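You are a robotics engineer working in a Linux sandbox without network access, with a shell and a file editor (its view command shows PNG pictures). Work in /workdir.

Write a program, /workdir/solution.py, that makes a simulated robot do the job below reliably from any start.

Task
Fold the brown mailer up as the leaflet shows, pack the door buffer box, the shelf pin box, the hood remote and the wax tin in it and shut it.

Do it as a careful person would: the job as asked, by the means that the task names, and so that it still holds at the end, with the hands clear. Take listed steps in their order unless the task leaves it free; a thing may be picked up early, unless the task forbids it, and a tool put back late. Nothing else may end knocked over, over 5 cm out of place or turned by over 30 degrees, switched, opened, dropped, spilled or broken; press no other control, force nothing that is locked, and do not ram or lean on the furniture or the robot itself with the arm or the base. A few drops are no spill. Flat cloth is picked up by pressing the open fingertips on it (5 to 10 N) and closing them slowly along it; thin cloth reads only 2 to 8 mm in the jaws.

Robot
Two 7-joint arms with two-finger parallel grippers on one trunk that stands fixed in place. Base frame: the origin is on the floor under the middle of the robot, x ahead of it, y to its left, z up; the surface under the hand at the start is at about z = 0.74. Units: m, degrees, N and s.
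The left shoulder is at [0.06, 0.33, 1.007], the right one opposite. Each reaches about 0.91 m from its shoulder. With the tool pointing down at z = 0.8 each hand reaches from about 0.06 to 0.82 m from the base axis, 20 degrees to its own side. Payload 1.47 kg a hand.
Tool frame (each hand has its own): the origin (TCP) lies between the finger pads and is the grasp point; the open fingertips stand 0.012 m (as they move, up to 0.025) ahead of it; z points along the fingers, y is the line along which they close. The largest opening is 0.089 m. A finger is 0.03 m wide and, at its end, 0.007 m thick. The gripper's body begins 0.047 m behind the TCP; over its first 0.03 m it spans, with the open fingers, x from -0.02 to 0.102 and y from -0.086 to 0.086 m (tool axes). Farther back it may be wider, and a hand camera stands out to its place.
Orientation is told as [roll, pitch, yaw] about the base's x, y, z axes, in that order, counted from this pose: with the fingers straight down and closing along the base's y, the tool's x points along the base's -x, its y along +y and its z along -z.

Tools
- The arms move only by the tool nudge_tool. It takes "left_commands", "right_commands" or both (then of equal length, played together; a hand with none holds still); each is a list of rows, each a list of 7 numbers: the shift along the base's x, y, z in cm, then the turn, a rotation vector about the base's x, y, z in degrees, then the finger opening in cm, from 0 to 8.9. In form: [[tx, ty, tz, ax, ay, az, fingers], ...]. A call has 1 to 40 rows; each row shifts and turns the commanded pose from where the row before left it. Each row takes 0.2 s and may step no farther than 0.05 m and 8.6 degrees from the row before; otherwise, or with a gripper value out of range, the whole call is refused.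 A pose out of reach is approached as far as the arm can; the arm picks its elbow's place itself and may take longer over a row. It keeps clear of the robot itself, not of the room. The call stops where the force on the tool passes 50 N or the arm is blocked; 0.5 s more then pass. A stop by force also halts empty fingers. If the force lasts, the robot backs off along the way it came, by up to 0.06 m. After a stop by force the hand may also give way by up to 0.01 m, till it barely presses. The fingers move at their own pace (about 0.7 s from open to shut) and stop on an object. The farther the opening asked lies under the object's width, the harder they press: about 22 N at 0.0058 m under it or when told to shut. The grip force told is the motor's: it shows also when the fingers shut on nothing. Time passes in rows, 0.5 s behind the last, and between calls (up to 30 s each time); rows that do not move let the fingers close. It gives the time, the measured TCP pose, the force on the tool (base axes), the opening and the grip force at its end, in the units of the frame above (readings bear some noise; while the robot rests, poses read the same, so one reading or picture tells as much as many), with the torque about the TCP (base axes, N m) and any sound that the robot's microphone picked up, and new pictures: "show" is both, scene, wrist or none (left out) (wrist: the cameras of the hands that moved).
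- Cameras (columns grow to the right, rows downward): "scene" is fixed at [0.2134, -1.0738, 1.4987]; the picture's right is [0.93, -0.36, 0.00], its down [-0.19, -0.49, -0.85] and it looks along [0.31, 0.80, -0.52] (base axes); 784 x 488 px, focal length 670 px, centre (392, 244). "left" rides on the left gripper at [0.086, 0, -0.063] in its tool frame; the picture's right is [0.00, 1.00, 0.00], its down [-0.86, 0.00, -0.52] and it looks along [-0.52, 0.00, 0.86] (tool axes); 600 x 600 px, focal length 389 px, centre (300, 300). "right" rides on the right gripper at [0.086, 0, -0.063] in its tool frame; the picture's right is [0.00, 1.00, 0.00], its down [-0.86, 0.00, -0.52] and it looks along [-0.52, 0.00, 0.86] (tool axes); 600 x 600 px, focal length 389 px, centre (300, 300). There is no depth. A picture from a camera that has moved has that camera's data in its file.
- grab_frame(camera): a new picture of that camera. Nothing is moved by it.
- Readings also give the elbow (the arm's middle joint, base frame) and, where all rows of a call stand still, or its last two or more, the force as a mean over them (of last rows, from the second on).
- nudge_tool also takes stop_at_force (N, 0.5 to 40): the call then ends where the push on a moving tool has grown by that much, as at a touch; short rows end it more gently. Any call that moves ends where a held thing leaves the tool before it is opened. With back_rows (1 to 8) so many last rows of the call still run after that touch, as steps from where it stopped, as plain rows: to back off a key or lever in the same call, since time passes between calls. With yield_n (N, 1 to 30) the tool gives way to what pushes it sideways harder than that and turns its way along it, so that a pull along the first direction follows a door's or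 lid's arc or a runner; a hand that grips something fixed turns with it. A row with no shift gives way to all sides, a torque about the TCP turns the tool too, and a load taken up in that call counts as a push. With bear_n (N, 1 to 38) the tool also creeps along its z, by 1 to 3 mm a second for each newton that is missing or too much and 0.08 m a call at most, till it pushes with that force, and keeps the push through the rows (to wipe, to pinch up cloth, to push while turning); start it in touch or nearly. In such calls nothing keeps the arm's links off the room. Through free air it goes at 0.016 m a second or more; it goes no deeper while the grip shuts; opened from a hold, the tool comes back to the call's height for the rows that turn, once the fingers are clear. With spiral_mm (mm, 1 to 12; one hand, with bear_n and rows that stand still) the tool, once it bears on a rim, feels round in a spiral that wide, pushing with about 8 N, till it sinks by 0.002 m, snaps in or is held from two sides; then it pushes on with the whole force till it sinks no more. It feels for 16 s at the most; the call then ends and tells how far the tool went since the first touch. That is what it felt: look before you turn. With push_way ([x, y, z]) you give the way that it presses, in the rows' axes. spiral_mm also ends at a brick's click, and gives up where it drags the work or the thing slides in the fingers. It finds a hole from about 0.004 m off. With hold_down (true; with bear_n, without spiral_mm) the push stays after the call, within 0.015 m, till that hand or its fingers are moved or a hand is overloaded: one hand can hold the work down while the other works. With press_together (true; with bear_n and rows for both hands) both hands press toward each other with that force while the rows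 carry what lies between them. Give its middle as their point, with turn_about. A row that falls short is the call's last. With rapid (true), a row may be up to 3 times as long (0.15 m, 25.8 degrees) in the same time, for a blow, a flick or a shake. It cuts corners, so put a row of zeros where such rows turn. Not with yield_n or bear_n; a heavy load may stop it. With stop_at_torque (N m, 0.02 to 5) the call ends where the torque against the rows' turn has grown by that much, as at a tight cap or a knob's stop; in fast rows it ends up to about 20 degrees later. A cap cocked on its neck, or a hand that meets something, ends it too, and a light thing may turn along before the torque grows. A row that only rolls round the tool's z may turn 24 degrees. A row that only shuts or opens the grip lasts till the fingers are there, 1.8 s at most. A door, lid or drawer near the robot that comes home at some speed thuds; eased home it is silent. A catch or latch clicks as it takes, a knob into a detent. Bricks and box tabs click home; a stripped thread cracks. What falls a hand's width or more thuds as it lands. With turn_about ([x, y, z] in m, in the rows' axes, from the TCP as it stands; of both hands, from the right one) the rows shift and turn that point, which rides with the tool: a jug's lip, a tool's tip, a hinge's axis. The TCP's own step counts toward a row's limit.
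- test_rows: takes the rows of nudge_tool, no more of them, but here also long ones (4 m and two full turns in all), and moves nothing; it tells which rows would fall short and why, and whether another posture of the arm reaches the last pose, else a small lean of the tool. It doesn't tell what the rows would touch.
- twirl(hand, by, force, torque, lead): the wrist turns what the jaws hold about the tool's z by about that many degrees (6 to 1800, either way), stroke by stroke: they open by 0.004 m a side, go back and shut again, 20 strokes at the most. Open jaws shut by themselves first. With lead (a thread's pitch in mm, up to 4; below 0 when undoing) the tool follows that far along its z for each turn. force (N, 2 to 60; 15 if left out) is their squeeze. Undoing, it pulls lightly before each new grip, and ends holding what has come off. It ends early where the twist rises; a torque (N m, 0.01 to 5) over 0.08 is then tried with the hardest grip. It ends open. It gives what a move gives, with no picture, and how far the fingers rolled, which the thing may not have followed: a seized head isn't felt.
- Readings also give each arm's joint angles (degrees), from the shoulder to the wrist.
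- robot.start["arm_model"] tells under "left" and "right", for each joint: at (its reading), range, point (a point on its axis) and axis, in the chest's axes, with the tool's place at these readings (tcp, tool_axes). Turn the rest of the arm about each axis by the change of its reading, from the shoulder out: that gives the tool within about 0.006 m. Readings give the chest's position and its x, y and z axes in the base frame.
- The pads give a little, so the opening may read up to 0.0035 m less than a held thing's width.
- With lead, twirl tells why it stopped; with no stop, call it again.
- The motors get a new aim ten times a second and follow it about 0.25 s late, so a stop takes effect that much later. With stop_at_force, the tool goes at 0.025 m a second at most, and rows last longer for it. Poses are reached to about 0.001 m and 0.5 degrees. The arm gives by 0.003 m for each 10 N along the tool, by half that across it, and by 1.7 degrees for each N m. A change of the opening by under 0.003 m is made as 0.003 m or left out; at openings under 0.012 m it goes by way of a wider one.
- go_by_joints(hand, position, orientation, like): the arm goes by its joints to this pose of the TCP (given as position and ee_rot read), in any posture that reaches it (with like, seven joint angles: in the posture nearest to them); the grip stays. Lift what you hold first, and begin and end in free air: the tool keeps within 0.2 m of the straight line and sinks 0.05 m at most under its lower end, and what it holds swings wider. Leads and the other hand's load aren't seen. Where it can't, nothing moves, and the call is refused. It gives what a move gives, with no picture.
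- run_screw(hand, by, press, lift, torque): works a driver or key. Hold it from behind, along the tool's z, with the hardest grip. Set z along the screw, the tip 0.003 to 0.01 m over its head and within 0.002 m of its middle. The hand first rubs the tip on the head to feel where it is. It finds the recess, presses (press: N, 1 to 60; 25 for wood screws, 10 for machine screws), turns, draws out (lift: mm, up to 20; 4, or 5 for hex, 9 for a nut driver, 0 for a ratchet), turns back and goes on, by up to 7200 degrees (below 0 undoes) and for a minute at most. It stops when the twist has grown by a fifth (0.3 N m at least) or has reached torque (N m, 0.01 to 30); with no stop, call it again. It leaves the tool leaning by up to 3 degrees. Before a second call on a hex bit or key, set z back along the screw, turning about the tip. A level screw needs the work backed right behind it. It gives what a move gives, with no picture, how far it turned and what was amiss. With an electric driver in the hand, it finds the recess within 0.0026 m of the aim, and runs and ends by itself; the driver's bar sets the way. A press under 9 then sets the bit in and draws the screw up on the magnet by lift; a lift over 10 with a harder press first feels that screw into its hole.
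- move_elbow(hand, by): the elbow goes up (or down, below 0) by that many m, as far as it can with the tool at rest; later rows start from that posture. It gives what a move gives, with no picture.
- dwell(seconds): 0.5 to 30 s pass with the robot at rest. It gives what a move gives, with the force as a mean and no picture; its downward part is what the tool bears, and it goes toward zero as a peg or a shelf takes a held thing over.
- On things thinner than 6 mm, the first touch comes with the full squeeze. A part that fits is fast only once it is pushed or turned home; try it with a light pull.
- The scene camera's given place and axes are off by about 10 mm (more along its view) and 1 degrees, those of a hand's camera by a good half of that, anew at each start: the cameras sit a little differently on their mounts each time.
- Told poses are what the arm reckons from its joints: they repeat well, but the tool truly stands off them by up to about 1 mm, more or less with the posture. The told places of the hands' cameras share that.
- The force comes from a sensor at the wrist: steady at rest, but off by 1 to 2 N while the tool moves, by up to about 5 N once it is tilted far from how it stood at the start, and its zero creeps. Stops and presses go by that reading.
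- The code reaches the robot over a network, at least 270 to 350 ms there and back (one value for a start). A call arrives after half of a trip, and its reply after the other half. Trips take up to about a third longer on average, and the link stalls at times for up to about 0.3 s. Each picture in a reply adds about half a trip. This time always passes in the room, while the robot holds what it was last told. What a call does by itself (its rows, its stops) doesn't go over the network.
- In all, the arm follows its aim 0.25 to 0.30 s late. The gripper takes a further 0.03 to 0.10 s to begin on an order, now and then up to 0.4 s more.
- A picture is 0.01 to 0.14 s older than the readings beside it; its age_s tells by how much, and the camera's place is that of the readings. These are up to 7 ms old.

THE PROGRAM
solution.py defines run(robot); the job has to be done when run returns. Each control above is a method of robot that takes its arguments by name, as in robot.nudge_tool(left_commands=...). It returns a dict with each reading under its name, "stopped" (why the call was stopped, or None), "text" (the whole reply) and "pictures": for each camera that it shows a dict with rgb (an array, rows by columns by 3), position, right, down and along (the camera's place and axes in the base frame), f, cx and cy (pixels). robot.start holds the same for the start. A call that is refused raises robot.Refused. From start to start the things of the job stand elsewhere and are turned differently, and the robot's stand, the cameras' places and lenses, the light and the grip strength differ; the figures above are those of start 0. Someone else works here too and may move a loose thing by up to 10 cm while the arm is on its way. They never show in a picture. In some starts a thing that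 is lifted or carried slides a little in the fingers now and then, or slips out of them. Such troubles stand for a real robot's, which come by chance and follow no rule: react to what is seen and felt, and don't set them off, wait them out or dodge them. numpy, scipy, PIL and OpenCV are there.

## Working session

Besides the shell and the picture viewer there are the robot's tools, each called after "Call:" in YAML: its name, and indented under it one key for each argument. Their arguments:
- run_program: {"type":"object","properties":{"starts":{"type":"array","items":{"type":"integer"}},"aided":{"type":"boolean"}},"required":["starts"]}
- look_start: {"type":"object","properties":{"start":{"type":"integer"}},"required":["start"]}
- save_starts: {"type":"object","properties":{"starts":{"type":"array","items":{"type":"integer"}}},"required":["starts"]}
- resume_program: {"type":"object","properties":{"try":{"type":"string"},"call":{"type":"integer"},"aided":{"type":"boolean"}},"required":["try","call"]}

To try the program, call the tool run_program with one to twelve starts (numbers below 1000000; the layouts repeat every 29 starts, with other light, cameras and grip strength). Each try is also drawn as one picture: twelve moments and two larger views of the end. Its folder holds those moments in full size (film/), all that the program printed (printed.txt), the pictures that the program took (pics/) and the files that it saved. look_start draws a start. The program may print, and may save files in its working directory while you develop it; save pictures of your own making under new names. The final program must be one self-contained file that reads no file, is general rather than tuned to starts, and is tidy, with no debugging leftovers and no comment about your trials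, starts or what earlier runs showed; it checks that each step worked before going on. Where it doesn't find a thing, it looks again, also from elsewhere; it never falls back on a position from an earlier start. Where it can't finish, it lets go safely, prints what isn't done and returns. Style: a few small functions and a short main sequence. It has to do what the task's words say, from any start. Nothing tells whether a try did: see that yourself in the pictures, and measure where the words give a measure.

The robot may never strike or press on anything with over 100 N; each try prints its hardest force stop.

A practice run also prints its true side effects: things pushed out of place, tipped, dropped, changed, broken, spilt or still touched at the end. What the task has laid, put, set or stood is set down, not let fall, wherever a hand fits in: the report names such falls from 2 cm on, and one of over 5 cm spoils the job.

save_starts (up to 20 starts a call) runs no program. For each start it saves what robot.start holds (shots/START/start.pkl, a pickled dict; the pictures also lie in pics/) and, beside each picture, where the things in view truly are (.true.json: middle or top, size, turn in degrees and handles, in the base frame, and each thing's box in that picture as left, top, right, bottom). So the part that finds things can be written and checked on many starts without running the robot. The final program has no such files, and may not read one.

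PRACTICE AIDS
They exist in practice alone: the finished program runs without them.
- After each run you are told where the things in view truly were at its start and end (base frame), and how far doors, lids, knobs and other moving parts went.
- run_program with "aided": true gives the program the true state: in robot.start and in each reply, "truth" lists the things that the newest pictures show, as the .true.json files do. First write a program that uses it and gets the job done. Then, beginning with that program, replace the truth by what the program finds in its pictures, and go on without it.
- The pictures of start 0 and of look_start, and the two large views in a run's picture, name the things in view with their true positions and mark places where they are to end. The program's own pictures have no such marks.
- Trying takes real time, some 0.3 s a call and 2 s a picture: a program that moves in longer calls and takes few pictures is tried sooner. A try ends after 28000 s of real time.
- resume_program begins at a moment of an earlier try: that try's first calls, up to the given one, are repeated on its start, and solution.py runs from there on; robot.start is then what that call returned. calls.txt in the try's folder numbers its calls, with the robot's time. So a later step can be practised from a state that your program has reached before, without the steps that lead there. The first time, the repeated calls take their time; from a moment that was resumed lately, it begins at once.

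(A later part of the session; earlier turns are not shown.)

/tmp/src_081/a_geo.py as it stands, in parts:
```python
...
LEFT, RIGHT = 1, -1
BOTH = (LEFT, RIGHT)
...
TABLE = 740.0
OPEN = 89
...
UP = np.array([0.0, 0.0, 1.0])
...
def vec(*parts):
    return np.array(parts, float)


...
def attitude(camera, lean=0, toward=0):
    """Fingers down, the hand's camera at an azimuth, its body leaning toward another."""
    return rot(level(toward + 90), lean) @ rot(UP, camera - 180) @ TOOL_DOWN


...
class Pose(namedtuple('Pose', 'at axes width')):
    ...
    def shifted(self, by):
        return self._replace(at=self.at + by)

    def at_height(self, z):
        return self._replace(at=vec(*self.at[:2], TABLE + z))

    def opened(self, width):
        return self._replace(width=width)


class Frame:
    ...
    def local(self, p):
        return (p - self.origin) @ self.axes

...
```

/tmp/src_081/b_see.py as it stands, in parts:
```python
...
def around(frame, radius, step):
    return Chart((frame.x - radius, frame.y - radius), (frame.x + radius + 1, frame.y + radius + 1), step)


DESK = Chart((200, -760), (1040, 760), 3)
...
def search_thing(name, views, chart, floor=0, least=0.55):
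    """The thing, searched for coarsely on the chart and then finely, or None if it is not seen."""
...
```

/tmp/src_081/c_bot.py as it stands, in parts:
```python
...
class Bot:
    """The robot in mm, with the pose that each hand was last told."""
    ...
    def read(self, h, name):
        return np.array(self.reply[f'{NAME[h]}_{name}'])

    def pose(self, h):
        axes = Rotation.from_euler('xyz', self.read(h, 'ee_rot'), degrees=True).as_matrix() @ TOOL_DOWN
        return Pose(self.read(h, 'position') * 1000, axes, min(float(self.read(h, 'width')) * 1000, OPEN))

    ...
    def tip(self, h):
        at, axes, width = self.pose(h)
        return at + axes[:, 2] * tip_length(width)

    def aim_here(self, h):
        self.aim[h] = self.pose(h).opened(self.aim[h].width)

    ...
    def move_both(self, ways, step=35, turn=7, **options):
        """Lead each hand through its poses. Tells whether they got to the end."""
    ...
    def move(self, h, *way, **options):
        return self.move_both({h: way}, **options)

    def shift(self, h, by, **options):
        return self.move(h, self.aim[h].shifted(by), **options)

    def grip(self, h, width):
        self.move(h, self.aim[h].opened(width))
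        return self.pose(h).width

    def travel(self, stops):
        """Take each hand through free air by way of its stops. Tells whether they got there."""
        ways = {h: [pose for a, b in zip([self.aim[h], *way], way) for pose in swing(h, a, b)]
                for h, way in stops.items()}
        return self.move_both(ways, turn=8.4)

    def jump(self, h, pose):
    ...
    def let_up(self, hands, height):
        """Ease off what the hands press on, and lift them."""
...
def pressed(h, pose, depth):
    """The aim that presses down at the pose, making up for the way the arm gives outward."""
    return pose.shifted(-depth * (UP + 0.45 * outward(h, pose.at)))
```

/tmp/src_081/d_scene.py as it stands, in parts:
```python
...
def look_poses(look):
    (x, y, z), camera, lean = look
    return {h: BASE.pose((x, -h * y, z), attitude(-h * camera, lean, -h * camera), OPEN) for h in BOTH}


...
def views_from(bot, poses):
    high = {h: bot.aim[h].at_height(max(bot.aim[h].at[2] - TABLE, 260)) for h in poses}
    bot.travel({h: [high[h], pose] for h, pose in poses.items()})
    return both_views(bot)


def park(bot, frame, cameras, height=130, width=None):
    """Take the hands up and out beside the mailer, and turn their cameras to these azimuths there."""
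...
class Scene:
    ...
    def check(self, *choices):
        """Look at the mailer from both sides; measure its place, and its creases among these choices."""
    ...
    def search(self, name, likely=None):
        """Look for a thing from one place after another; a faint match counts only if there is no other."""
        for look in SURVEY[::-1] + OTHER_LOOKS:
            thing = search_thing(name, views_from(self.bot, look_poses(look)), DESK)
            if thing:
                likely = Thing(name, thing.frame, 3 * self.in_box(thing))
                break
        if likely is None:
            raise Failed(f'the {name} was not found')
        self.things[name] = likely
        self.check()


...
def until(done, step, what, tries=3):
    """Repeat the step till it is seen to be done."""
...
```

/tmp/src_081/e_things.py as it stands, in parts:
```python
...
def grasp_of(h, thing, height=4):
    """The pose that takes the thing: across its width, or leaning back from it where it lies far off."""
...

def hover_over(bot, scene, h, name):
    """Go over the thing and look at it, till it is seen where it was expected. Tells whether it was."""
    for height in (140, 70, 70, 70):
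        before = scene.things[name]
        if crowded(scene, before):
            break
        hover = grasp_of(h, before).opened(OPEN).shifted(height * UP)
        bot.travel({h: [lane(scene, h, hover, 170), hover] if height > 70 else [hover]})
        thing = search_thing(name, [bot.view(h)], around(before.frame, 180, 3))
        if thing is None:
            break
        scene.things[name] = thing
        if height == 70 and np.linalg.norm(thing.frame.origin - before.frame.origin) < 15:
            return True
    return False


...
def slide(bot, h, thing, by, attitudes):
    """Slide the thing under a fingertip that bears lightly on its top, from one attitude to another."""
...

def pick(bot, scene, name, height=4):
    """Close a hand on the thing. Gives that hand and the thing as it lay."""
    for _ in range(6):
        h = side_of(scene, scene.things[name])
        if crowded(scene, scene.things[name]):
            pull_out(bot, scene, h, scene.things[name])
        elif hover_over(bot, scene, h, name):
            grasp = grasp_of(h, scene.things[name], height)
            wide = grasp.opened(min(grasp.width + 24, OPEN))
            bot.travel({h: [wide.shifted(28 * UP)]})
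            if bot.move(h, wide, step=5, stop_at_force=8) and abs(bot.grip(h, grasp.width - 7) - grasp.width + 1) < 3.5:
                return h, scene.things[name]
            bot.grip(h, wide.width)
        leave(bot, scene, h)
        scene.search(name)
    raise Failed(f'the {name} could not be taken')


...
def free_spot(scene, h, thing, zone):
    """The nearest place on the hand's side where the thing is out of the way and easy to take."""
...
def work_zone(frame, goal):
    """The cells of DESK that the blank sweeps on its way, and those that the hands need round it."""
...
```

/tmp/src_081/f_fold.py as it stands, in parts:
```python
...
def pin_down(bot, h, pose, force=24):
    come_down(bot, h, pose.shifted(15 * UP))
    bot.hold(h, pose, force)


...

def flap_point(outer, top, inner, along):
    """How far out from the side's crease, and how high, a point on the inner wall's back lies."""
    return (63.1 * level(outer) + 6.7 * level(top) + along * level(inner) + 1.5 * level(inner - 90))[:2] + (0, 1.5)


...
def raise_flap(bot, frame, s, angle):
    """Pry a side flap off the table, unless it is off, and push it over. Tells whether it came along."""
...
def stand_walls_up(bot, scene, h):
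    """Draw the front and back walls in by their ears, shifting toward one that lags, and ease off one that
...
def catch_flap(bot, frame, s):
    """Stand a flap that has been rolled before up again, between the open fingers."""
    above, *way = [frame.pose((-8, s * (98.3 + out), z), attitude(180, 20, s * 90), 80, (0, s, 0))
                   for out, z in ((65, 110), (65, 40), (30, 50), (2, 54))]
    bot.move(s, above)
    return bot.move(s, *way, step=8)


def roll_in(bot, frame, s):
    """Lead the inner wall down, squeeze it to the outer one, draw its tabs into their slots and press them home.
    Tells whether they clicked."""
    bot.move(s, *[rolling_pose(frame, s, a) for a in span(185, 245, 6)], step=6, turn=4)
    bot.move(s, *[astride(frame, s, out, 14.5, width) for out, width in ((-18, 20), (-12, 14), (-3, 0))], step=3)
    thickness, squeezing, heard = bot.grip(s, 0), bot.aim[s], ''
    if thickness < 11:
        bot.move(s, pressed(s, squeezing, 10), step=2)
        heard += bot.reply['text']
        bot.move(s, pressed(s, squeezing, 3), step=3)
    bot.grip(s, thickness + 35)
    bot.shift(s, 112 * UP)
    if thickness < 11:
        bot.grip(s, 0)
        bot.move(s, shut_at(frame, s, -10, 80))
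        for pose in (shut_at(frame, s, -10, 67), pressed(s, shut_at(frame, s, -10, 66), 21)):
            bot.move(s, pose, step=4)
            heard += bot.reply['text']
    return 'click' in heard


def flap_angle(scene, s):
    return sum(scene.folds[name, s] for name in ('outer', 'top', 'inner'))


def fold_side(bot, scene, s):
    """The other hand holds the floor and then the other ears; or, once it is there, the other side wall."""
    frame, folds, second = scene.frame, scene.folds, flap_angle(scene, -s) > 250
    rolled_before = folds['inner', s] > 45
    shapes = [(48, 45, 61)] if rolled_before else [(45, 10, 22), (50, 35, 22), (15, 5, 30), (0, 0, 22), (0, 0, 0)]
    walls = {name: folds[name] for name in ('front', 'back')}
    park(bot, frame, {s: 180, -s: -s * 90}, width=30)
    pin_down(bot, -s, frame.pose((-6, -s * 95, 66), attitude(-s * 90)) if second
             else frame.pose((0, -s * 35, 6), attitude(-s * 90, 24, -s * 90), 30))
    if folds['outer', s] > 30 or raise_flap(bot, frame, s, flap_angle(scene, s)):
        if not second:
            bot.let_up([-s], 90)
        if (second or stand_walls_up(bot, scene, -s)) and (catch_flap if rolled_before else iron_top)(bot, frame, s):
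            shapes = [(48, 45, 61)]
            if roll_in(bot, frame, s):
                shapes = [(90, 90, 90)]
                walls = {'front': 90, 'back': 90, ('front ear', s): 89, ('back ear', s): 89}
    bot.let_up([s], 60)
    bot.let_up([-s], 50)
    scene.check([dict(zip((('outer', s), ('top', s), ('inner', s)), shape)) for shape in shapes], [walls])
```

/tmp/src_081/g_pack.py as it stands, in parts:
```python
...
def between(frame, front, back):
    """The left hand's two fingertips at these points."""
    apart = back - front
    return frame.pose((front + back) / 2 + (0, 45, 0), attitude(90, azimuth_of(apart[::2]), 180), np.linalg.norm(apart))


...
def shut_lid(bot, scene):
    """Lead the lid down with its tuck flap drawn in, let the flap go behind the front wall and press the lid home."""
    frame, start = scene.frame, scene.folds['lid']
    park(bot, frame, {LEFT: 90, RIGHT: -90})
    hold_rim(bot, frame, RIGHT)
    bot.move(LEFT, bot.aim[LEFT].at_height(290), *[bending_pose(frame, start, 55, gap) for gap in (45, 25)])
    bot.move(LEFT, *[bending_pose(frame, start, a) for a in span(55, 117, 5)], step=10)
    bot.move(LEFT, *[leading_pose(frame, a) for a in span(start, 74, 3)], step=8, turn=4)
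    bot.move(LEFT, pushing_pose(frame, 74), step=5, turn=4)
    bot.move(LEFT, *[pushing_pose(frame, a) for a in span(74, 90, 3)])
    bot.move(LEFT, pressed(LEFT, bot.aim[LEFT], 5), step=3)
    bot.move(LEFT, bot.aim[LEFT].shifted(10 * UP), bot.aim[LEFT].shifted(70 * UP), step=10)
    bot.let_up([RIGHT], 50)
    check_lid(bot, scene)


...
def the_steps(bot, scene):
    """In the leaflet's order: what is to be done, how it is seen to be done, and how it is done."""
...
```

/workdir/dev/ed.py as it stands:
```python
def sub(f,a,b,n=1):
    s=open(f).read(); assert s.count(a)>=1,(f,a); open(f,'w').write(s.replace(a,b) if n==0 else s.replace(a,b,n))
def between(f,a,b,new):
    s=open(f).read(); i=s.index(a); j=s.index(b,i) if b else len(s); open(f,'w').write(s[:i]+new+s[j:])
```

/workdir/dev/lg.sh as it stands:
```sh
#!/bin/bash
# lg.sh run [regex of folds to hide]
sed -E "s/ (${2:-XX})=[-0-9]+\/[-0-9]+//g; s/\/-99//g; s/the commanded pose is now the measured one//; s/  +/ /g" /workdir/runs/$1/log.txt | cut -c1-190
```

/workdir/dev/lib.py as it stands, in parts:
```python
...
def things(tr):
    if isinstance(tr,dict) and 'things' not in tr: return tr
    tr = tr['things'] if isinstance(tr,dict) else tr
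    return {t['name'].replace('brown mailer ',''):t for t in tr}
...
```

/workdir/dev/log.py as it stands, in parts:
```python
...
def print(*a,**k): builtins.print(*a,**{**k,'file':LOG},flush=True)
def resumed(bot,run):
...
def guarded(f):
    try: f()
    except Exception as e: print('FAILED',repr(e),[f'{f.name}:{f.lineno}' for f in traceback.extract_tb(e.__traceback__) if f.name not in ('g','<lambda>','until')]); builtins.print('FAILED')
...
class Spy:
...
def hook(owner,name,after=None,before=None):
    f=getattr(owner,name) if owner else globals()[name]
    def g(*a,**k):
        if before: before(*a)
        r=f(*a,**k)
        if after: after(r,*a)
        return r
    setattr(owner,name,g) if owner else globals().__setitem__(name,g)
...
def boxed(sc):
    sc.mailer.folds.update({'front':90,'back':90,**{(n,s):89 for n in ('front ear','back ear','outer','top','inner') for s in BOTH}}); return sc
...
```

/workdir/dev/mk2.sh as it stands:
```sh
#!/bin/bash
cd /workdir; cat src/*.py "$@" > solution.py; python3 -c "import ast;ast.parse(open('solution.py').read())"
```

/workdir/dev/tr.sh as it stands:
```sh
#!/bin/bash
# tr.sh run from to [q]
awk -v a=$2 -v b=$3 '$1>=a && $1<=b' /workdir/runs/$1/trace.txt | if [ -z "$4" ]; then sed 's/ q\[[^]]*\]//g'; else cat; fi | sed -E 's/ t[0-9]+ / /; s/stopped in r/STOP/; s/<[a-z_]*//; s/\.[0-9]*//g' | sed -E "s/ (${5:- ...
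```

```bash
cd /workdir; cat src/b_see.py; dev/lg.sh 081_start609 'feL|beL|feR|beR|oR|toR|iR|oL|toL|iL' | sed -n '/carry_in/,/fold_wing/p' | grep -v "^#" | cut -c1-150
```

```text
# ---------------------------------------------------------------- seeing

FINGERS_IN_VIEW = np.array([[(0, 430), (90, 372), (165, 372), (165, 475), (95, 600), (0, 600)],
                            [(600, 430), (510, 372), (435, 372), (435, 475), (505, 600), (600, 600)]])
BODY_IN_VIEW = 552  # from this row on


class Camera:
    """What has been learnt about a hand camera: the error of its told mounting and its colour cast."""

    def __init__(self):
        self.error = np.zeros(7)
        self.gain = None


class View:
    """A hand camera's picture, taken with open fingers."""

    def __init__(self, picture, camera):
        self.camera = camera
        self.place = np.array(picture['position']) * 1000
        self.axes = np.array([picture['right'], picture['down'], picture['along']], float)
        self.focal, self.centre = picture['f'], vec(picture['cx'], picture['cy']) - 0.5
        self.clear = np.ones(picture['rgb'].shape[:2], np.uint8)
        cv2.fillPoly(self.clear, FINGERS_IN_VIEW, 0)
        self.clear[BODY_IN_VIEW:] = 0
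        rgb = cv2.GaussianBlur(picture['rgb'].astype('f4'), (0, 0), 0.8)
        if camera.gain is None:
            camera.gain = self.grey_balance(rgb)
        rgb = rgb * camera.gain + 13
        r, g, b = np.moveaxis(rgb / rgb.sum(2, keepdims=True), 2, 0)
        self.brown = r - b
        self.card = np.float32(self.clear * np.where(self.brown > CARD_TINT, 1, -1))
        self.colours = np.log(rgb / np.median(rgb[self.clear > 0]))
        self.trust = np.minimum(cv2.distanceTransform(np.pad(self.clear, 1), cv2.DIST_L2, 3)[1:-1, 1:-1], 30) ** 2

    def grey_balance(self, rgb):
        """Channel gains that make the table grey."""
        grid = np.mgrid[480:800:8, -450:450:8].reshape(2, -1).T
        at = self.project(BASE.world(np.c_[grid, 0 * grid[:, 0]]))
        colours = sample(rgb, at[sample(self.clear, at) > 0]) + 1
        colours = colours[colours.sum(1) > 0.5 * np.median(colours.sum(1))]
        warmth = (colours[:, 0] - colours[:, 2]) / colours.sum(1)
        grey = np.median(colours[warmth < np.percentile(warmth, 10) + 0.06], 0)
        return (grey.mean() / grey).astype('f4')

    def project(self, points, error=None):
        error = self.camera.error if error is None else error
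        p = (points - self.place) @ self.axes.T - error[:3]
        p = p @ Rotation.from_rotvec(error[3:6], degrees=True).as_matrix()
        return self.centre + self.focal * (1 + error[6] / 100) * p[..., :2] / np.maximum(p[..., 2:], 10)

    def shape_of(self, thing):
        """The mask of the thing as it would look from here."""
        mask = np.zeros_like(self.clear)
        for slab, axes, origin in thing.parts():
            faces = np.rint(self.project(slab.corners @ axes.T + origin) * 16).astype('i4')
            sides = np.stack([faces[0], faces[1], np.roll(faces[1], 1, 0), np.roll(faces[0], 1, 0)], 1)
            for polygon in (*faces, *sides):
                cv2.fillPoly(mask, [polygon], 1, shift=4)
        return mask

    def from_above(self, image, chart, z):
        """The image redrawn on the chart, for what lies at this height."""
        return sample(image, self.project(chart.points + UP * z))

    def weight(self, chart, z):
        """How well each cell of the chart is seen."""
        return self.from_above(self.trust, chart, z) * (300 / np.linalg.norm(chart.points - self.place, axis=2)) ** 4


def sample(image, at):
    """The image's values at these (column, row) places; 0 outside of it."""
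    shape = at.shape[:-1]
    grid = at.reshape(-1, shape[-1] if len(shape) > 1 else 1, 2).astype('f4')
    return cv2.remap(image, grid, None, cv2.INTER_LINEAR).reshape(shape + image.shape[2:])


class Chart:
    """A raster on the table with x along its columns and y along its rows."""

    def __init__(self, low, high, step):
        self.low, self.step = vec(*low), step
        y, x = np.mgrid[low[1]:high[1]:step, low[0]:high[0]:step]
        self.points = BASE.world(np.dstack([x, y, 0 * x]))

    def cells(self, points):
        return (np.asarray(points)[..., :2] - self.low) / self.step

    def footprint(self, thing):
        mask = np.zeros(self.points.shape[:2], np.uint8)
        for slab, axes, origin in thing.parts():
            cv2.fillPoly(mask, [np.rint(self.cells(slab.corners[0] @ axes.T + origin)).astype('i4')], 1)
        return mask


def around(frame, radius, step):
    return Chart((frame.x - radius, frame.y - radius), (frame.x + radius + 1, frame.y + radius + 1), step)


DESK = Chart((200, -760), (1040, 760), 3)
CARD_TINT = 0.115
SHADED_TABLE = vec(-0.2, -0.2, -0.2)
SHADED_CARD = vec(-0.4, -0.65, -0.95)
HUES = np.float32([(0.3, 0.3, 0.3), (1, 0, -1), (-0.7, 1.4, -0.7)]).T


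def rim_points(thing):
    """The points on the thing's rims, and the normals of the two surfaces that meet at each."""
    return [np.vstack(each) for each in zip(*[
        (slab.points @ axes.T + origin, slab.outward @ axes.T, slab.faces @ axes.T)
        for slab, axes, origin in thing.parts()])]


def find_rim(view, thing, reach):
    """Where the picture shows the thing's outline, within `reach` pixels of where it is expected:
    the rim points' numbers, their normals, the places found along those, and the share found."""
    points, outward, faces = rim_points(thing)
    at, sight = view.project(points), view.place - points
    along = view.project(points + np.cross(faces, outward)) - at
    normal = along[:, ::-1] * (1, -1) / (np.linalg.norm(along, axis=1)[:, None] + 1e-9)
    mask = view.shape_of(thing)
    covered = lambda d: sample(mask, at + d * normal) > 0
    normal[covered(2.5)] *= -1
    keep = np.sum(outward * sight, 1) * np.sum(faces * sight, 1) < 0
    keep &= ~covered(2) & ~covered(4) & ~covered(0.6 * reach) & covered(-3)
    for d in (-reach - 3, 0, reach + 3):
        keep &= sample(view.clear, at + d * normal) > 0
    index = np.flatnonzero(keep)
    if not len(index):
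        return index, normal[index], np.zeros(0), 0
    offsets = np.arange(-reach - 2.5, reach + 2.6, 0.5)
    line = sample(view.brown, at[index, None] + offsets[:, None] * normal[index, None])
    step = (line[:, :-10] + line[:, 2:-8] + line[:, 4:-6] - line[:, 6:-4] - line[:, 8:-2] - line[:, 10:]) / 3
    a, b, c = step[:, :-2], step[:, 1:-1], step[:, 2:]
    peaks = b * (b >= a) * (b >= c) * (b > 0.045) * np.exp(-0.5 * (offsets[6:-6] / reach) ** 2)
    places = offsets[6:-6] + 0.25 * (a - c) / np.minimum(a - 2 * b + c, -1e-9)
    found, good = places[np.arange(len(index)), peaks.argmax(1)], peaks.max(1) > 0
    index = index[good]
    return index, normal[index], np.sum(at[index] * normal[index], 1) + found[good], len(good)


def fit(views, make, start, spread, reaches=(20, 12, 7, 4, 3), calibrate=False):
    """Adjust the numbers from which `make` builds a thing till its outline matches the pictures,
    and with `calibrate` the cameras' errors too. Gives the numbers and the share of the outline seen."""
    cameras = list(dict.fromkeys(view.camera for view in views)) if calibrate else []
    count = len(start)
    x = np.concatenate([start] + [camera.error for camera in cameras])
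    prior = np.concatenate([start] + [np.zeros(7)] * len(cameras))
    spread = np.concatenate([spread] + [(5, 5, 5, 0.6, 0.6, 0.6, 1)] * len(cameras))

    def misses(x, rims):
        errors = {camera: x[count + 7 * i:][:7] for i, camera in enumerate(cameras)}
        points = rim_points(make(x[:count]))[0]
        return np.concatenate([np.sum(view.project(points[index], errors.get(view.camera)) * normal, 1) - found
                               for view, (index, normal, found, _) in zip(views, rims)])

    for reach in reaches:
        rims = [find_rim(view, make(x[:count]), reach) for view in views]
        miss = misses(x, rims)
        slope = np.array([(misses(x + 0.01 * d, rims) - miss) / 0.01 for d in np.eye(len(x))]).T
        change = np.zeros(len(x))
        for scale in (reach / 2, reach / 3, reach / 4, reach / 4):
            weighted = slope.T / (1 + ((miss + slope @ change) / scale) ** 2) ** 2 / 9
            change = -np.linalg.solve(weighted @ slope + np.diag(spread ** -2.0),
                                      weighted @ miss + (x - prior) / spread ** 2)
        x = x + change
        for i, camera in enumerate(cameras):
            camera.error = x[count + 7 * i:][:7]
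    return x[:count], np.sum(abs(misses(x, rims)) < 2) / max(sum(rim[3] for rim in rims), 1)


def search_mailer(views, folds):
    """The mailer's rough place anywhere on the table, from the card that lies flat."""
    votes = sum(view.from_above(view.card, DESK, 3) for view in views).clip(-1, 1)
    stamp = around(BASE, 321, DESK.step)
    votes = np.pad(votes, len(stamp.points) // 2)
    best = -np.inf, None
    for yaw in range(-180, 180, 4):
        inside = stamp.footprint(Mailer(Frame(0, 0, yaw), folds)).astype('f4')
        score = cv2.matchTemplate(votes, 2 * inside - cv2.dilate(inside, np.ones((15, 15))), cv2.TM_CCORR)
        if score.max() > best[0]:
            best = score.max(), Frame(*DESK.points[np.unravel_index(score.argmax(), score.shape)][:2], yaw)
    return Mailer(best[1], folds)


def overlap(views, mailer):
    """How many more of the pixels that the mailer would cover are card than are not."""
    return sum(np.sum(view.card[view.shape_of(mailer) > 0]) for view in views)


def slide_mailer(views, mailer):
    """The mailer shifted and turned, step by step, for as long as it covers more card."""
    score = overlap(views, mailer)
    for size in (32, 16, 8, 4):
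        better = True
        while better:
            better = False
            for x, y, yaw in np.vstack([np.eye(3), -np.eye(3)]) * (size, size, size / 3):
                moved = Mailer(Frame(mailer.frame.x + x, mailer.frame.y + y, mailer.frame.yaw + yaw), mailer.folds)
                if (gained := overlap(views, moved)) > score + 50:
                    mailer, score, better = moved, gained, True
    return mailer


def choose_folds(views, mailer, choices):
    """The mailer with that choice of crease angles which covers most card; in doubt the first."""
    mailers = [Mailer(mailer.frame, {**mailer.folds, **choice}) for choice in choices]
    scores = [overlap(views, each) + 250 * (each is mailers[0]) for each in mailers]
    return mailers[np.argmax(scores)]


def fit_mailer(views, mailer, loose=(), **options):
    """The mailer moved, and its loose creases turned, to match the pictures; and how well it does."""
    def make(x):
        return Mailer(Frame(*x[:3]), {**mailer.folds, **dict(zip(loose, x[3:]))})

    f = mailer.frame
    x, seen = fit(views, make, [f.x, f.y, f.yaw] + [mailer.folds[name] for name in loose],
                  [30, 30, 10] + [10] * len(loose), **options)
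    return make(x), seen


def bare_table(views):
    """The cells of DESK that show the grey table top."""
    votes = 0
    for view in views:
        seen = view.from_above(view.clear, DESK, 0) > 0
        colours = view.from_above(view.colours, DESK, 0)
        grey, light = seen & (np.ptp(colours, axis=2) < 0.15), colours.mean(2)
        votes = votes + 2 * (grey & (light > np.percentile(light[grey], 85) - 0.95)) - 1 * seen
    bare = cv2.morphologyEx(np.uint8(votes > 0), cv2.MORPH_OPEN, np.ones((3, 3)))
    _, labels, sizes, _ = cv2.connectedComponentsWithStats(bare)
    return (labels > 0) & (sizes[labels, cv2.CC_STAT_AREA] > 1000)


def near_edge(bare):
    """A frame on the table's near edge, straight ahead of the robot and facing inward."""
    rows = np.flatnonzero(bare.any(1))
    x, y = DESK.points[rows, bare[rows].argmax(1), :2].T
    lines = [(x[i] - slope * y[i], slope) for i in range(0, len(x), 4) for slope in np.arange(-0.3, 0.3, 0.005)]
    start, slope = max(lines, key=lambda line: np.sum(abs(x - line[0] - line[1] * y) < 5))
    on = abs(x - start - slope * y) < 7
    slope, start = np.polyfit(y[on], x[on], 1)
    return Frame(start - DESK.step / 2, 0, -azimuth_of((1, slope)))


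def mosaic(views, chart, z):
    """The log colours of what lies at this height, mostly from the nearest views."""
    total, weights = 0, 1e-9
    for view in views:
        weight = view.weight(chart, z)[..., None]
        total, weights = total + weight * view.from_above(view.colours, chart, z), weights + weight
    return np.float32(total / weights)


def painted(name, yaw, step, ground, slant):
    """The thing seen from above on a ground of that colour, its sides reaching as far as `slant`;
    and how far each cell lies outside of it."""
    def distance(patch, shift=0):
        x, y, length, width, radius, _ = patch
        out = abs(Frame(0, 0, yaw).local(points - shift)[..., :2] - (x, y)) - (length / 2, width / 2) + radius
        return np.linalg.norm(np.maximum(out, 0), axis=2) + np.minimum(out.max(2), 0) - radius

    points, patches = around(BASE, 60, step).points, KINDS[name].patches
    outside = np.min([distance(patches[0], k * slant) for k in np.linspace(0, 1, 5)], 0)
    picture = np.zeros(points.shape) + ground
    for cells, colour in [(outside + 0.5, vec(*patches[0][5]) - 0.45)] + [(distance(each), each[5]) for each in patches]:
        picture += np.clip(0.5 - cells / max(step, 2), 0, 1)[..., None] * (colour - picture)
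    return np.float32(picture @ HUES), outside


def edges_of(image):
    """The image's gradients, all of much the same strength, so that shadows count for little."""
    slopes = np.dstack(np.gradient(cv2.GaussianBlur(image, (0, 0), 1), axis=(0, 1)))
    return slopes / (np.linalg.norm(slopes, axis=2, keepdims=True) + 0.03)


def correlation(image, picture, mask):
    """For each cell of the image, how well what lies round it correlates with the masked picture."""
    mask = np.float32(mask / mask.sum())
    picture = picture - np.tensordot(mask, picture)
    shared = sum(cv2.filter2D(image[..., c], -1, mask * picture[..., c]) for c in range(image.shape[2]))
    varied = cv2.filter2D(np.sum(image ** 2, 2), -1, mask) - np.sum(cv2.filter2D(image, -1, mask) ** 2, 2)
    return shared / np.sqrt((abs(varied) + 0.005) * np.tensordot(mask, picture ** 2).sum())


def matches(name, views, chart, yaws, floor, slant=0 * UP):
    """Yield the frames where the painted thing is most like the pictures, and how much."""
    image, scores = mosaic(views, chart, floor + KINDS[name].height) @ HUES, []
    edges = edges_of(image)
    for yaw in yaws:
        picture, outside = painted(name, yaw, chart.step, SHADED_CARD if floor else SHADED_TABLE, slant)
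        score = correlation(image, picture, outside < 6)
        if slant.any():
            score = 0.4 * score + 0.6 * correlation(edges, edges_of(picture), outside < 3)
        scores.append(score)
    scores, turns = np.max(scores, 0), np.argmax(scores, 0)
    for _ in range(4):
        cell = np.unravel_index(scores.argmax(), scores.shape)
        yield Frame(*chart.points[cell][:2], yaws[turns[cell]]), scores[cell]
        scores[np.linalg.norm(chart.points - chart.points[cell], axis=2) < 40] = -1


def search_thing(name, views, chart, floor=0, least=0.55):
    """The thing, searched for coarsely on the chart and then finely, or None if it is not seen."""
    height, no_turn, found = KINDS[name].height, name == 'wax tin', []
    for rough, _ in matches(name, views, chart, [0] if no_turn else np.arange(0, 360, 12), floor):
        yaws = [0] if no_turn else rough.yaw + np.add.outer((0, 180), np.arange(-12, 13, 2)).ravel()
        for view in sorted(views, key=lambda view: -view.weight(around(rough, 36, 12), floor + height).min())[:2]:
            sight = view.place - rough.origin
            found.append(next(matches(name, [view], around(rough, 64, 1), yaws, floor,
                                      sight * (1, 1, 0) * height / sight[2])))
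        if max(score for _, score in found) > 0.62:
            break
    frame, score = max(found, key=lambda each: each[1])
    return Thing(name, frame, floor) if score > least else None
== 249 carry_in hood remote t=620
 in box hood remote 3 [-8.4 60. ] (array([-7.4, 61.3, 11. ]), -90.0, 0)
== 272 carry_in door buffer box t=676
 in box door buffer box 3 [ -6.7 -58. ] (array([ -6. , -56.6, 11. ]), 179.0, 0)
== 295 carry_in shelf pin box t=732
 lowered -6.1
 not seen hood remote [0.482, -0.002, 0.751]
 in box shelf pin box 3 [34. 2.2] (array([32.7, 2.6, 12. ]), -90.0, 0)
== 318 carry_in wax tin t=792
 not seen hood remote [0.482, -0.001, 0.751]
 in box wax tin 3 [-22. 1.9] (array([-21.4, 3.7, 12. ]), -124.0, 0)
== 338 put_right door buffer box t=849
 not seen wax tin [0.468, -0.058, 0.752]
 in box door buffer box 3 [ -6.8 -61. ] (array([ -5.5, -58.5, 11. ]), -179.0, 0)
== 352 put_right door buffer box t=895
 in box door buffer box 3 [ -5.9 -60. ] (array([ -5.3, -58.8, 11. ]), -179.0, 0)
== 367 fold_wing -1 t=941
```

```bash
cd /workdir; for r in runs/081_*; do echo -n "${r: -3}: "; grep "in box\|lowered" $r/log.txt | sed -E 's/  in box (hood|door|shelf|wax) [a-z ]*/\1/; s/array//; s/[][()]//g; s/, +/,/g; s/ +/ /g; s/\.[0-9]*//g; s/ ,/,/g' | tr '\n' '|'; echo; done
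```

```text
599: hood0 174 -278 177,-278,8,-30,0|hood3 -6 61 -3,59,11,-90,0|door3 -4 -55 -3,-54,11,179,0|== 355 carry_in shelf pin box t=935| lowered -5|shelf3 32 4 31,5,12,-90,0|wax3 -18 2 -18,3,12,-111,0|
600: #362 aside shelf pin box F725,307,42 701 320|
601: #36 aside shelf pin box F791,191,316 707 395|hood3 -6 60 -7,60,11,91,0| lowered 5|door3 -3 -57 -4,-55,11,-180,0|== 343 carry_in shelf pin box t=819| lowered -6|shelf3 29 5 31,4,12,90,0|wax3 -22 6 -20,7,12,38,0|
602: #20 aside shelf pin box F571,296,150 584 323|hood3 -5 63 -3,61,11,-90,0|door3 -4 -55 -4,-56,11,-1,0|== 305 carry_in shelf pin box t=781| lowered -5|shelf3 33 7 31,5,12,-90,0| lowered 3|wax3 -20 2 -22,1,12,-62,0|
603: 
604: #36 aside shelf pin box F436,275,-4 437 323|hood3 -8 59 -7,58,11,-90,0|door3 -7 -55 -7,-56,11,0,0|== 402 carry_in shelf pin box t=993| lowered -5|shelf3 31 4 31,3,12,90,0|wax3 -24 4 -23,3,12,9,0|
605: #52 aside shelf pin box F495,293,148 581 374|hood3 -4 63 -5,61,11,91,0|door3 -1 -55 -2,-56,11,1,0|== 403 carry_in shelf pin box t=959| lowered -5|shelf3 31 5 30,4,12,-89,0|wax3 -24 5 -24,5,12,-96,0|
606: hood3 -4 62 -5,61,11,92,0|door0 111 -280 110,-280,8,-93,0|door3 -4 -55 -4,-55,11,-178,0|== 338 carry_in shelf pin box t=801| lowered -6|shelf3 33 4 31,5,12,-88,0|wax3 -18 2 -19,4,12,-45,0|
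607: hood3 -6 62 -6,61,11,91,0|door3 -7 -54 -7,-55,11,1,0|== 354 carry_in shelf pin box t=880| lowered -5|shelf3 32 6 33,6,12,-89,0|wax3 -21 5 -20,6,12,30,0|
608: #90 aside shelf pin box F570,278,314 593 278|hood3 -7 61 -7,60,11,-90,0|door3 -3 -55 -5,-54,11,0,0|== 352 carry_in shelf pin box t=834| lowered -5|shelf3 33 5 32,5,12,-90,0|wax0 -18 271 -19,271,9,-79,0|wax3 -21 5 -20,5,12,12,0|
609: hood3 -8 60 -7,61,11,-90,0|door3 -6 -58 -6,-56,11,179,0|== 295 carry_in shelf pin box t=732| lowered -6|shelf3 34 2 32,2,12,-90,0|wax3 -22 1 -21,3,12,-124,0|door3 -6 -61 -5,-58,11,-179,0|door3 -5 -60 -5,-58,11,-179,0|
610: #36 aside shelf pin box F801,246,284 662 236| lowered 3|hood3 -5 62 -4,61,11,-88,0|door3 -4 -54 -5,-55,11,2,0|== 325 carry_in shelf pin box t=815| lowered -5|shelf3 34 7 33,4,12,-88,0|wax3 -22 5 -22,4,12,-35,0|
```

```bash
cd /workdir; python3 - <<'E'
exec(open('dev/ed.py').read())
f='src/f_fold.py'
between(f,'def fold_side(','','''def fold_side(bot, scene, s):
    """The other hand holds the floor and then the other ears; or, once it is there, the other side wall."""
    frame, folds, second = scene.frame, scene.folds, flap_angle(scene, -s) > 250
    rolled_before, walls = folds['inner', s] > 45, [{name: folds[name] for name in ('front', 'back')}]
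    shapes = [SPRUNG] if rolled_before else [(45, 10, 22), (50, 35, 22), (15, 5, 30), (0, 0, 22), (0, 0, 0)]
    park(bot, frame, {s: 180, -s: -s * 90}, width=30)
    pin_down(bot, -s, frame.pose((-6, -s * 95, 66), attitude(-s * 90)) if second
             else frame.pose((0, -s * 35, 6), attitude(-s * 90, 24, -s * 90), 30))
    if folds['outer', s] > 30 or raise_flap(bot, frame, s, flap_angle(scene, s)):
        if not second:
            bot.let_up([-s], 90)
        if (second or stand_walls_up(bot, scene, -s)) and (catch_flap if rolled_before else iron_top)(bot, frame, s):
            clicked = roll_in(bot, frame, s) or any(catch_flap(bot, frame, s) and roll_in(bot, frame, s) for _ in range(3))
            shapes = [(90, 90, 90)] if clicked else [SPRUNG]
            if clicked:
                walls = [{'front': 90, 'back': 90, ('front ear', s): 89, ('back ear', s): 89}]
    bot.let_up([s], 60)
    bot.let_up([-s], 50)
    scene.check([dict(zip((('outer', s), ('top', s), ('inner', s)), shape)) for shape in shapes], walls)
''')
sub(f,'''def flap_point(''','''SPRUNG = (48, 45, 61)  # the three creases of a side flap that was rolled in and has come out again


def flap_point(''')
sub(f,'''    bot.move(s, above)
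    return bot.move(s, *way, step=8)''','''    bot.move(s, bot.aim[s].at_height(max(bot.aim[s].at[2] - TABLE, 135)), above)
    return bot.move(s, *way, step=8)''')
f='src/c_bot.py'
sub(f,'''        return self.move_both(ways, turn=8.4)
''','''        arrived = self.move_both(ways, turn=8.4)
        for h in stops:
            if np.linalg.norm(self.pose(h).at - self.aim[h].at) > 1.8:  # the robot has dropped a part of some move
                self.aim_here(h)
        return arrived
''')
f='src/g_pack.py'
sub(f,'''    bot.move(LEFT, pressed(LEFT, bot.aim[LEFT], 5), step=3)
''','''    for _ in range(2):
        bot.shift(LEFT, (63.5 - frame.local(bot.tip(LEFT))[2]) * UP, step=2, stop_at_force=12)
''')
f='src/e_things.py'
sub(f,'''def hover_over(''','''def hemmed_in(scene, h, thing):
    """Whether another thing lies where a finger has to come down."""
    _, axes, width = grasp_of(h, thing)
    fingers = thing.frame.origin + [axes @ (x, s * (width / 2 + 18), 0) for x in (-9, 9) for s in BOTH]
    return any((abs(other.frame.local(fingers)[:, :2]) < vec(other.length, other.width) / 2 + 8).all(1).any()
               for other in scene.things.values() if other is not thing)


def hover_over(''')
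sub(f,'''        elif hover_over(bot, scene, h, name):
            grasp = grasp_of(h, scene.things[name], height)
            wide = grasp.opened(min(grasp.width + 24, OPEN))
            bot.travel({h: [wide.shifted(28 * UP)]})
            if bot.move(h, wide, step=5, stop_at_force=8) and abs(bot.grip(h, grasp.width - 7) - grasp.width + 1) < 3.5:
                return h, scene.things[name]
            bot.grip(h, wide.width)
''','''        elif hover_over(bot, scene, h, name):
            thing = scene.things[name]
            if hemmed_in(scene, h, thing):
                draw_apart(bot, scene, h, thing)
            elif close_on(bot, h, grasp_of(h, thing, height)):
                return h, thing
''')
sub(f,'''def pick(bot''','''def draw_apart(bot, scene, h, thing):
    """Slide a thing away from a neighbour that leaves the fingers no room."""
    spot = free_spot(scene, h, thing, work_zone(scene.frame, scene.goal))
    slide(bot, h, thing, spot - thing.frame.origin, 2 * [grasp_of(h, thing).axes])


def close_on(bot, h, grasp):
    """Come down round a thing and grip it. Tells whether the fingers hold something of its width."""
    wide = grasp.opened(min(grasp.width + 24, OPEN))
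    bot.travel({h: [wide.shifted(28 * UP)]})
    if bot.move(h, wide, step=5, stop_at_force=8) and abs(bot.grip(h, grasp.width - 7) - grasp.width + 1) < 3.5:
        return True
    bot.grip(h, wide.width)
    return False


def pick(bot''')
f='src/d_scene.py'
sub(f,'''            thing = search_thing(name, views_from(self.bot, look_poses(look)), DESK)
            if thing:
''','''            views = views_from(self.bot, look_poses(look))
            for other, thing in self.things.items():
                if other != name and not thing.floor:
                    self.things[other] = search_thing(other, views, around(thing.frame, 180, 3)) or thing
            thing = search_thing(name, views, DESK)
            if thing:
''')
E
dev/lg.sh 081_start603 | grep -n "pull_out" -A2 | cut -c1-60
```

```text
35:== 298 pull_out -1 t=728
36-#313 F(490.4,46.9,-0.2) 0.97 err[ 0.4 0.9 -0.2] f=90 b=89
37-#327 F(490.9,46.8,-0.2) 0.97 err[ 0.9 0.8 -0.2] f=89 b=89
```

```bash
cd /workdir; python3 - <<'E'
exec(open('dev/ed.py').read())
f='src/f_fold.py'
sub(f,'''    bot.move(s, bot.aim[s].at_height(max(bot.aim[s].at[2] - TABLE, 135)), above)
''','''    bot.move(s, above)
''')
sub(f,'''            heard += bot.reply['text']
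    return 'click' in heard''','''            heard += bot.reply['text']
        bot.let_up([s], 60)
    return 'click' in heard''')
E
cat > dev/x.py <<'E'
def run(robot):
    bot=Bot(Spy(robot))
    def f():
        scene=resumed(bot,'081_start600'); fr=scene.frame
        for _ in range(3):
            if catch_flap(bot,fr,RIGHT) and roll_in(bot,fr,RIGHT): break
    guarded(f)
E
dev/mk2.sh dev/log.py dev/x.py
```

```text
(no output)
```

Call:
resume_program:
  try: "081_start600"
  call: 236
  aided: true

```text
start 600: the program ran to its end; ended at 614 s after 18 calls; force stops 0; side effects: wb box left front ear is still touched; picture: runs/082_start600/film.png
truly, at the start (base frame, m): brown mailer middle [0.572, 0.03, 0.741], turned -57.0 degrees; door buffer box middle [0.594, -0.308, 0.748], turned 4.0 degrees; brown mailer inside top [0.575, 0.032, 0.743], turned -57.0 degrees; shelf pin box middle [0.724, 0.306, 0.749], turned -48.0 degrees; hood remote middle [0.764, -0.203, 0.748], turned -152.0 degrees; wax tin middle [0.575, 0.267, 0.749], turned 145.0 degrees; brown mailer right inner wall middle [0.679, -0.138, 0.741], turned to 0.0 degrees (shut 90.0, open 0.0); brown mailer right front ear middle [0.562, -0.12, 0.741], turned to -0.0 degrees (shut 90.0, open 0.0); brown mailer right wall top middle [0.66, -0.109, 0.741], turned to 0.0 degrees (shut 90.0, open 0.0); brown mailer right outer wall middle [0.642, -0.08, 0.741], turned to -0.0 degrees (shut 90.0, open 0.0); brown mailer right back ear middle [0.712, -0.024, 0.741], turned to 0.0 degrees (shut 90.0, open 0.0); brown mailer left inner wall middle [0.464, 0.198, 0.741], turned to 0.0 degrees (shut 90.0, open 0.0); brown mailer left wall top middle [0.483, 0.169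, 0.741], turned to 0.0 degrees (shut 90.0, open 0.0); brown mailer left outer wall middle [0.502, 0.139, 0.741], turned to -0.0 degrees (shut 90.0, open 0.0); brown mailer front wall middle [0.496, -0.019, 0.741], turned to 0.0 degrees (shut 90.0, open 0.0); brown mailer left front ear middle [0.431, 0.084, 0.741], turned to -0.0 degrees (shut 90.0, open 0.0)
truly, at the end (base frame, m): brown mailer middle [0.49, 0.033, 0.741], turned -88.0 degrees; door buffer box middle [0.594, -0.308, 0.748], turned 4.0 degrees; brown mailer inside top [0.494, 0.033, 0.743], turned -88.0 degrees; shelf pin box middle [0.724, 0.306, 0.749], turned -48.0 degrees; hood remote middle [0.703, -0.269, 0.748], turned -152.0 degrees; wax tin middle [0.58, 0.308, 0.749], turned 145.0 degrees; brown mailer left front ear middle [0.455, 0.13, 0.771], turned to 81.6 degrees (shut 90.0, open 0.0); brown mailer left back ear middle [0.521, 0.134, 0.773], turned to 77.2 degrees (shut 90.0, open 0.0); brown mailer right lid wing middle [0.556, -0.076, 0.863], turned to 1.3 degrees (shut 90.0, open 0.0); brown mailer left lid wing middle [0.549, 0.145, 0.863], turned to -0.3 degrees (shut 90.0, open 0.0); brown mailer left outer wall middle [0.486, 0.162, 0.742], turned to 0.2 degrees (shut 90.0, open 0.0); brown mailer right wall top middle [0.494, -0.063, 0.804], turned to 91.5 degrees (shut 90.0, open 0.0); brown mailer left wall top middle [0.484, 0.197, 0.742], turned to -0.1 degrees (shut 90.0, open 0.0); brown mailer front wall middle [0.432, 0.03, 0.773], turned to 91.2 degrees (shut 90.0, open 0.0); brown mailer right inner wall middle [0.494, -0.059, 0.773], turned to 87.8 degrees (shut 90.0, open 0.0); brown mailer right outer wall middle [0.494, -0.066, 0.773], turned to 89.6 degrees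 (shut 90.0, open 0.0)
truly, parts that move: brown mailer right inner wall turns from 90 (shut) to 0 (open) degrees: 0 at the start, 0 to 110.3 on the way, 87.8 at the end; brown mailer right front ear turns from 90 (shut) to 0 (open) degrees: -0 at the start, -0.4 to 139.7 on the way, 89.5 at the end; brown mailer right wall top turns from 90 (shut) to 0 (open) degrees: 0 at the start, -0.8 to 98 on the way, 91.5 at the end; brown mailer right outer wall turns from 90 (shut) to 0 (open) degrees: -0 at the start, -0 to 90.4 on the way, 89.6 at the end; brown mailer right back ear turns from 90 (shut) to 0 (open) degrees: 0 at the start, -1 to 136.2 on the way, 89.5 at the end; brown mailer left inner wall turns from 90 (shut) to 0 (open) degrees: 0 at the start, 0 to 0.1 on the way, 0.1 at the end; brown mailer left wall top turns from 90 (shut) to 0 (open) degrees: 0 at the start, -0.1 to 0 on the way, -0.1 at the end; brown mailer left outer wall turns from 90 (shut) to 0 (open) degrees: -0 at the start, -0 to 0.2 on the way, 0.2 at the end
```

```bash
cd /workdir; dev/lg.sh 082_start600 'feL|beL|feR|beR'; dev/tr.sh 082_start600 0 60 '' 'feL|beL|oL|toL|iL|l|feR|beR' | sed 's/|l [^|]*|/|/' | cut -c1-130
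```

```text
#3 F(490.0,31.0,1.7) 0.00 err[0. 0. 0.] f=91/91 b=85/85 oR=90/90 toR=72/72 iR=108/108
 >16 heard: click, click
 roll_in True
4 catch_flap |R [-8 -124 123] F[-0 -1 0] w80 T[0 0] 0 toR=72 iR=108 oR=90 f=91 b=85
5 catch_flap |R [-8 -62 66] F[-0 -2 0] w80 T[0 0] 0 toR=72 iR=108 oR=90 f=91 b=85
6 roll_in |R [-8 -83 14] F[-0 -0 0] w33 T[1 5] 0 iR=108 oR=90 toR=71 f=91 b=85
7 roll_in |R [-8 -93 14] F[-1 1 1] w9 T[1 3] 0 iR=108 oR=90 toR=72 f=91 b=85
8 grip |R [-7 -93 14] F[-0 1 1] w9 T[1 2] 0 iR=108 oR=90 toR=72 f=91 b=85
9 roll_in |R [-8 -94 14] F[-0 1 18] w9 T[1 2] 0 iR=108 oR=90 toR=73 f=91 b=85
10 roll_in |R [-8 -94 14] F[-1 2 8] w9 T[1 2] 0 iR=107 oR=90 toR=73 f=91 b=85
11 grip |R [-8 -94 15] F[-0 -0 0] w44 T[1 2] 0 iR=105 oR=90 toR=74 f=91 b=85
12 roll_in |R [-9 -95 123] F[-0 -0 0] w44 T[1 2] 0 toR=74 iR=105 oR=90 f=91 b=85
13 grip |R [-9 -95 123] F[-0 -0 0] w0 T[1 2] 0 toR=74 iR=105 oR=90 f=91 b=85
14 roll_in |R [-8 -94 78] F[-0 -0 0] w0 T[1 2] 0 toR=74 iR=105 oR=90 f=91 b=85
15 roll_in |R [-7 -94 67] F[0 -0 1] w0 T[1 2] 0 toR=78 iR=101 oR=90 f=91 b=85
16 roll_in |R [-7 -93 65] F[1 -0 33] w0 T[1 2] 0 toR=92 oR=90 iR=88 f=91 b=87
17 let_up |R [-6 -93 66] F[-0 -0 0] w0 T[0 2] 0 toR=92 iR=88 oR=90 f=91 b=88
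18 let_up |R [-7 -94 126] F[-0 -0 0] w0 T[0 2] 0 toR=92 f=91 iR=88 oR=90 b=88
```

```bash
cd /workdir; python3 - <<'E'
exec(open('dev/ed.py').read())
f='src/f_fold.py'
between(f,'def fold_side(','','''def roll_till_it_clicks(bot, frame, s):
    return roll_in(bot, frame, s) or any(catch_flap(bot, frame, s) and roll_in(bot, frame, s) for _ in range(3))


def fold_side(bot, scene, s):
    """The other hand holds the floor and then the other ears; or, once it is there, the other side wall."""
    frame, folds, second = scene.frame, scene.folds, flap_angle(scene, -s) > 250
    rolled_before, walls = folds['inner', s] > 45, {name: folds[name] for name in ('front', 'back')}
    shapes = [SPRUNG] if rolled_before else [(45, 10, 22), (50, 35, 22), (15, 5, 30), (0, 0, 22), (0, 0, 0)]
    park(bot, frame, {s: 180, -s: -s * 90}, width=30)
    pin_down(bot, -s, frame.pose((-6, -s * 95, 66), attitude(-s * 90)) if second
             else frame.pose((0, -s * 35, 6), attitude(-s * 90, 24, -s * 90), 30))
    if folds['outer', s] > 30 or raise_flap(bot, frame, s, flap_angle(scene, s)):
        if not second:
            bot.let_up([-s], 90)
        if (second or stand_walls_up(bot, scene, -s)) and (catch_flap if rolled_before else iron_top)(bot, frame, s):
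            shapes = [SPRUNG]
            if roll_till_it_clicks(bot, frame, s):
                shapes = [(90, 90, 90)]
                walls = {'front': 90, 'back': 90, ('front ear', s): 89, ('back ear', s): 89}
    bot.let_up([s], 60)
    bot.let_up([-s], 50)
    scene.check([dict(zip((('outer', s), ('top', s), ('inner', s)), shape)) for shape in shapes], [walls])
''')
E
cat > dev/x.py <<'E'
def run(robot):
    bot=Bot(Spy(robot))
    def f():
        scene=boxed(resumed(bot,'081_start603')); scene.check()
        for what,done,action,tries in the_steps(bot,scene):
            if 'packing' in what or 'wing' in what or 'tuck' in what or 'shutting' in what: until(done,action,what,tries)
    guarded(f)
E
cat >> dev/log.py <<'E'
hook(None,'draw_apart',None,lambda b,sc,h,t:print(f'== {b.robot.n} draw_apart',t.name,t.frame))
E
dev/mk2.sh dev/log.py dev/x.py
```

```text
(no output)
```

Call:
resume_program:
  try: "081_start603"
  call: 313
  aided: true

```text
start 603: the program ran to its end; ended at 1265 s after 183 calls; force stops 0; side effects: none; picture: runs/083_start603/film.png
truly, at the start (base frame, m): brown mailer middle [0.543, 0.103, 0.741], turned -79.0 degrees; door buffer box middle [0.524, -0.201, 0.748], turned -140.0 degrees; brown mailer inside top [0.547, 0.104, 0.743], turned -79.0 degrees; shelf pin box middle [0.624, 0.334, 0.749], turned 20.0 degrees; hood remote middle [0.763, -0.087, 0.748], turned -176.0 degrees; wax tin middle [0.784, 0.284, 0.749], turned -162.0 degrees; brown mailer right inner wall middle [0.579, -0.093, 0.741], turned to 0.0 degrees (shut 90.0, open 0.0); brown mailer right wall top middle [0.573, -0.059, 0.741], turned to 0.0 degrees (shut 90.0, open 0.0); brown mailer right outer wall middle [0.567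, -0.025, 0.741], turned to -0.0 degrees (shut 90.0, open 0.0); brown mailer right front ear middle [0.477, -0.033, 0.741], turned to -0.0 degrees (shut 90.0, open 0.0); brown mailer right back ear middle [0.653, 0.0, 0.741], turned to 0.0 degrees (shut 90.0, open 0.0); brown mailer left inner wall middle [0.506, 0.299, 0.741], turned to 0.0 degrees (shut 90.0, open 0.0); brown mailer left front ear middle [0.433, 0.206, 0.741], turned to -0.0 degrees (shut 90.0, open 0.0); brown mailer left wall top middle [0.512, 0.265, 0.741], turned to 0.0 degrees (shut 90.0, open 0.0); brown mailer left outer wall middle [0.519, 0.231, 0.741], turned to -0.0 degrees (shut 90.0, open 0.0); brown mailer right lid wing middle [0.74, 0.028, 0.741], turned to 0.0 degrees (shut 90.0, open 0.0)
truly, at the end (base frame, m): brown mailer right wall top middle [0.494, -0.05, 0.804], turned to 93.3 degrees (shut 90.0, open 0.0); brown mailer right outer wall middle [0.494, -0.053, 0.773], turned to 89.6 degrees (shut 90.0, open 0.0); brown mailer right lid wing middle [0.495, -0.042, 0.779], turned to 89.3 degrees (shut 90.0, open 0.0); brown mailer right inner wall middle [0.494, -0.046, 0.773], turned to 86.1 degrees (shut 90.0, open 0.0); brown mailer lid middle [0.497, 0.045, 0.803], turned to 90.9 degrees (shut 90.0, open 0.0); brown mailer left wall top middle [0.498, 0.14, 0.804], turned to 94.6 degrees (shut 90.0, open 0.0); brown mailer tuck flap middle [0.44, 0.047, 0.773], turned to 88.7 degrees (shut 90.0, open 0.0); brown mailer front wall middle [0.437, 0.047, 0.773], turned to 89.5 degrees (shut 90.0, open 0.0); brown mailer back wall middle [0.555, 0.044, 0.773], turned to 90.8 degrees (shut 90.0, open 0.0); brown mailer left lid wing middle [0.499, 0.133, 0.779], turned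 to 88.3 degrees (shut 90.0, open 0.0); brown mailer left outer wall middle [0.498, 0.144, 0.773], turned to 89.6 degrees (shut 90.0, open 0.0); brown mailer left inner wall middle [0.498, 0.137, 0.773], turned to 85.5 degrees (shut 90.0, open 0.0)
truly, parts that move: brown mailer right inner wall turns from 90 (shut) to 0 (open) degrees: 0 at the start, 0 to 108.4 on the way, 86.1 at the end; brown mailer right wall top turns from 90 (shut) to 0 (open) degrees: 0 at the start, -0.8 to 98.3 on the way, 93.3 at the end; brown mailer right outer wall turns from 90 (shut) to 0 (open) degrees: -0 at the start, -0.2 to 90.4 on the way, 89.6 at the end; brown mailer right front ear turns from 90 (shut) to 0 (open) degrees: -0 at the start, -1.4 to 134.7 on the way, 89.5 at the end; brown mailer right back ear turns from 90 (shut) to 0 (open) degrees: 0 at the start, -1 to 134.3 on the way, 89.5 at the end; brown mailer left inner wall turns from 90 (shut) to 0 (open) degrees: 0 at the start, 0 to 107.5 on the way, 85.5 at the end; brown mailer left front ear turns from 90 (shut) to 0 (open) degrees: -0 at the start, -1.4 to 134.8 on the way, 89.5 at the end; brown mailer left wall top turns from 90 (shut) to 0 (open) degrees: 0 at the start, -0.6 to 98.9 on the way, 94.6 at the end
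```

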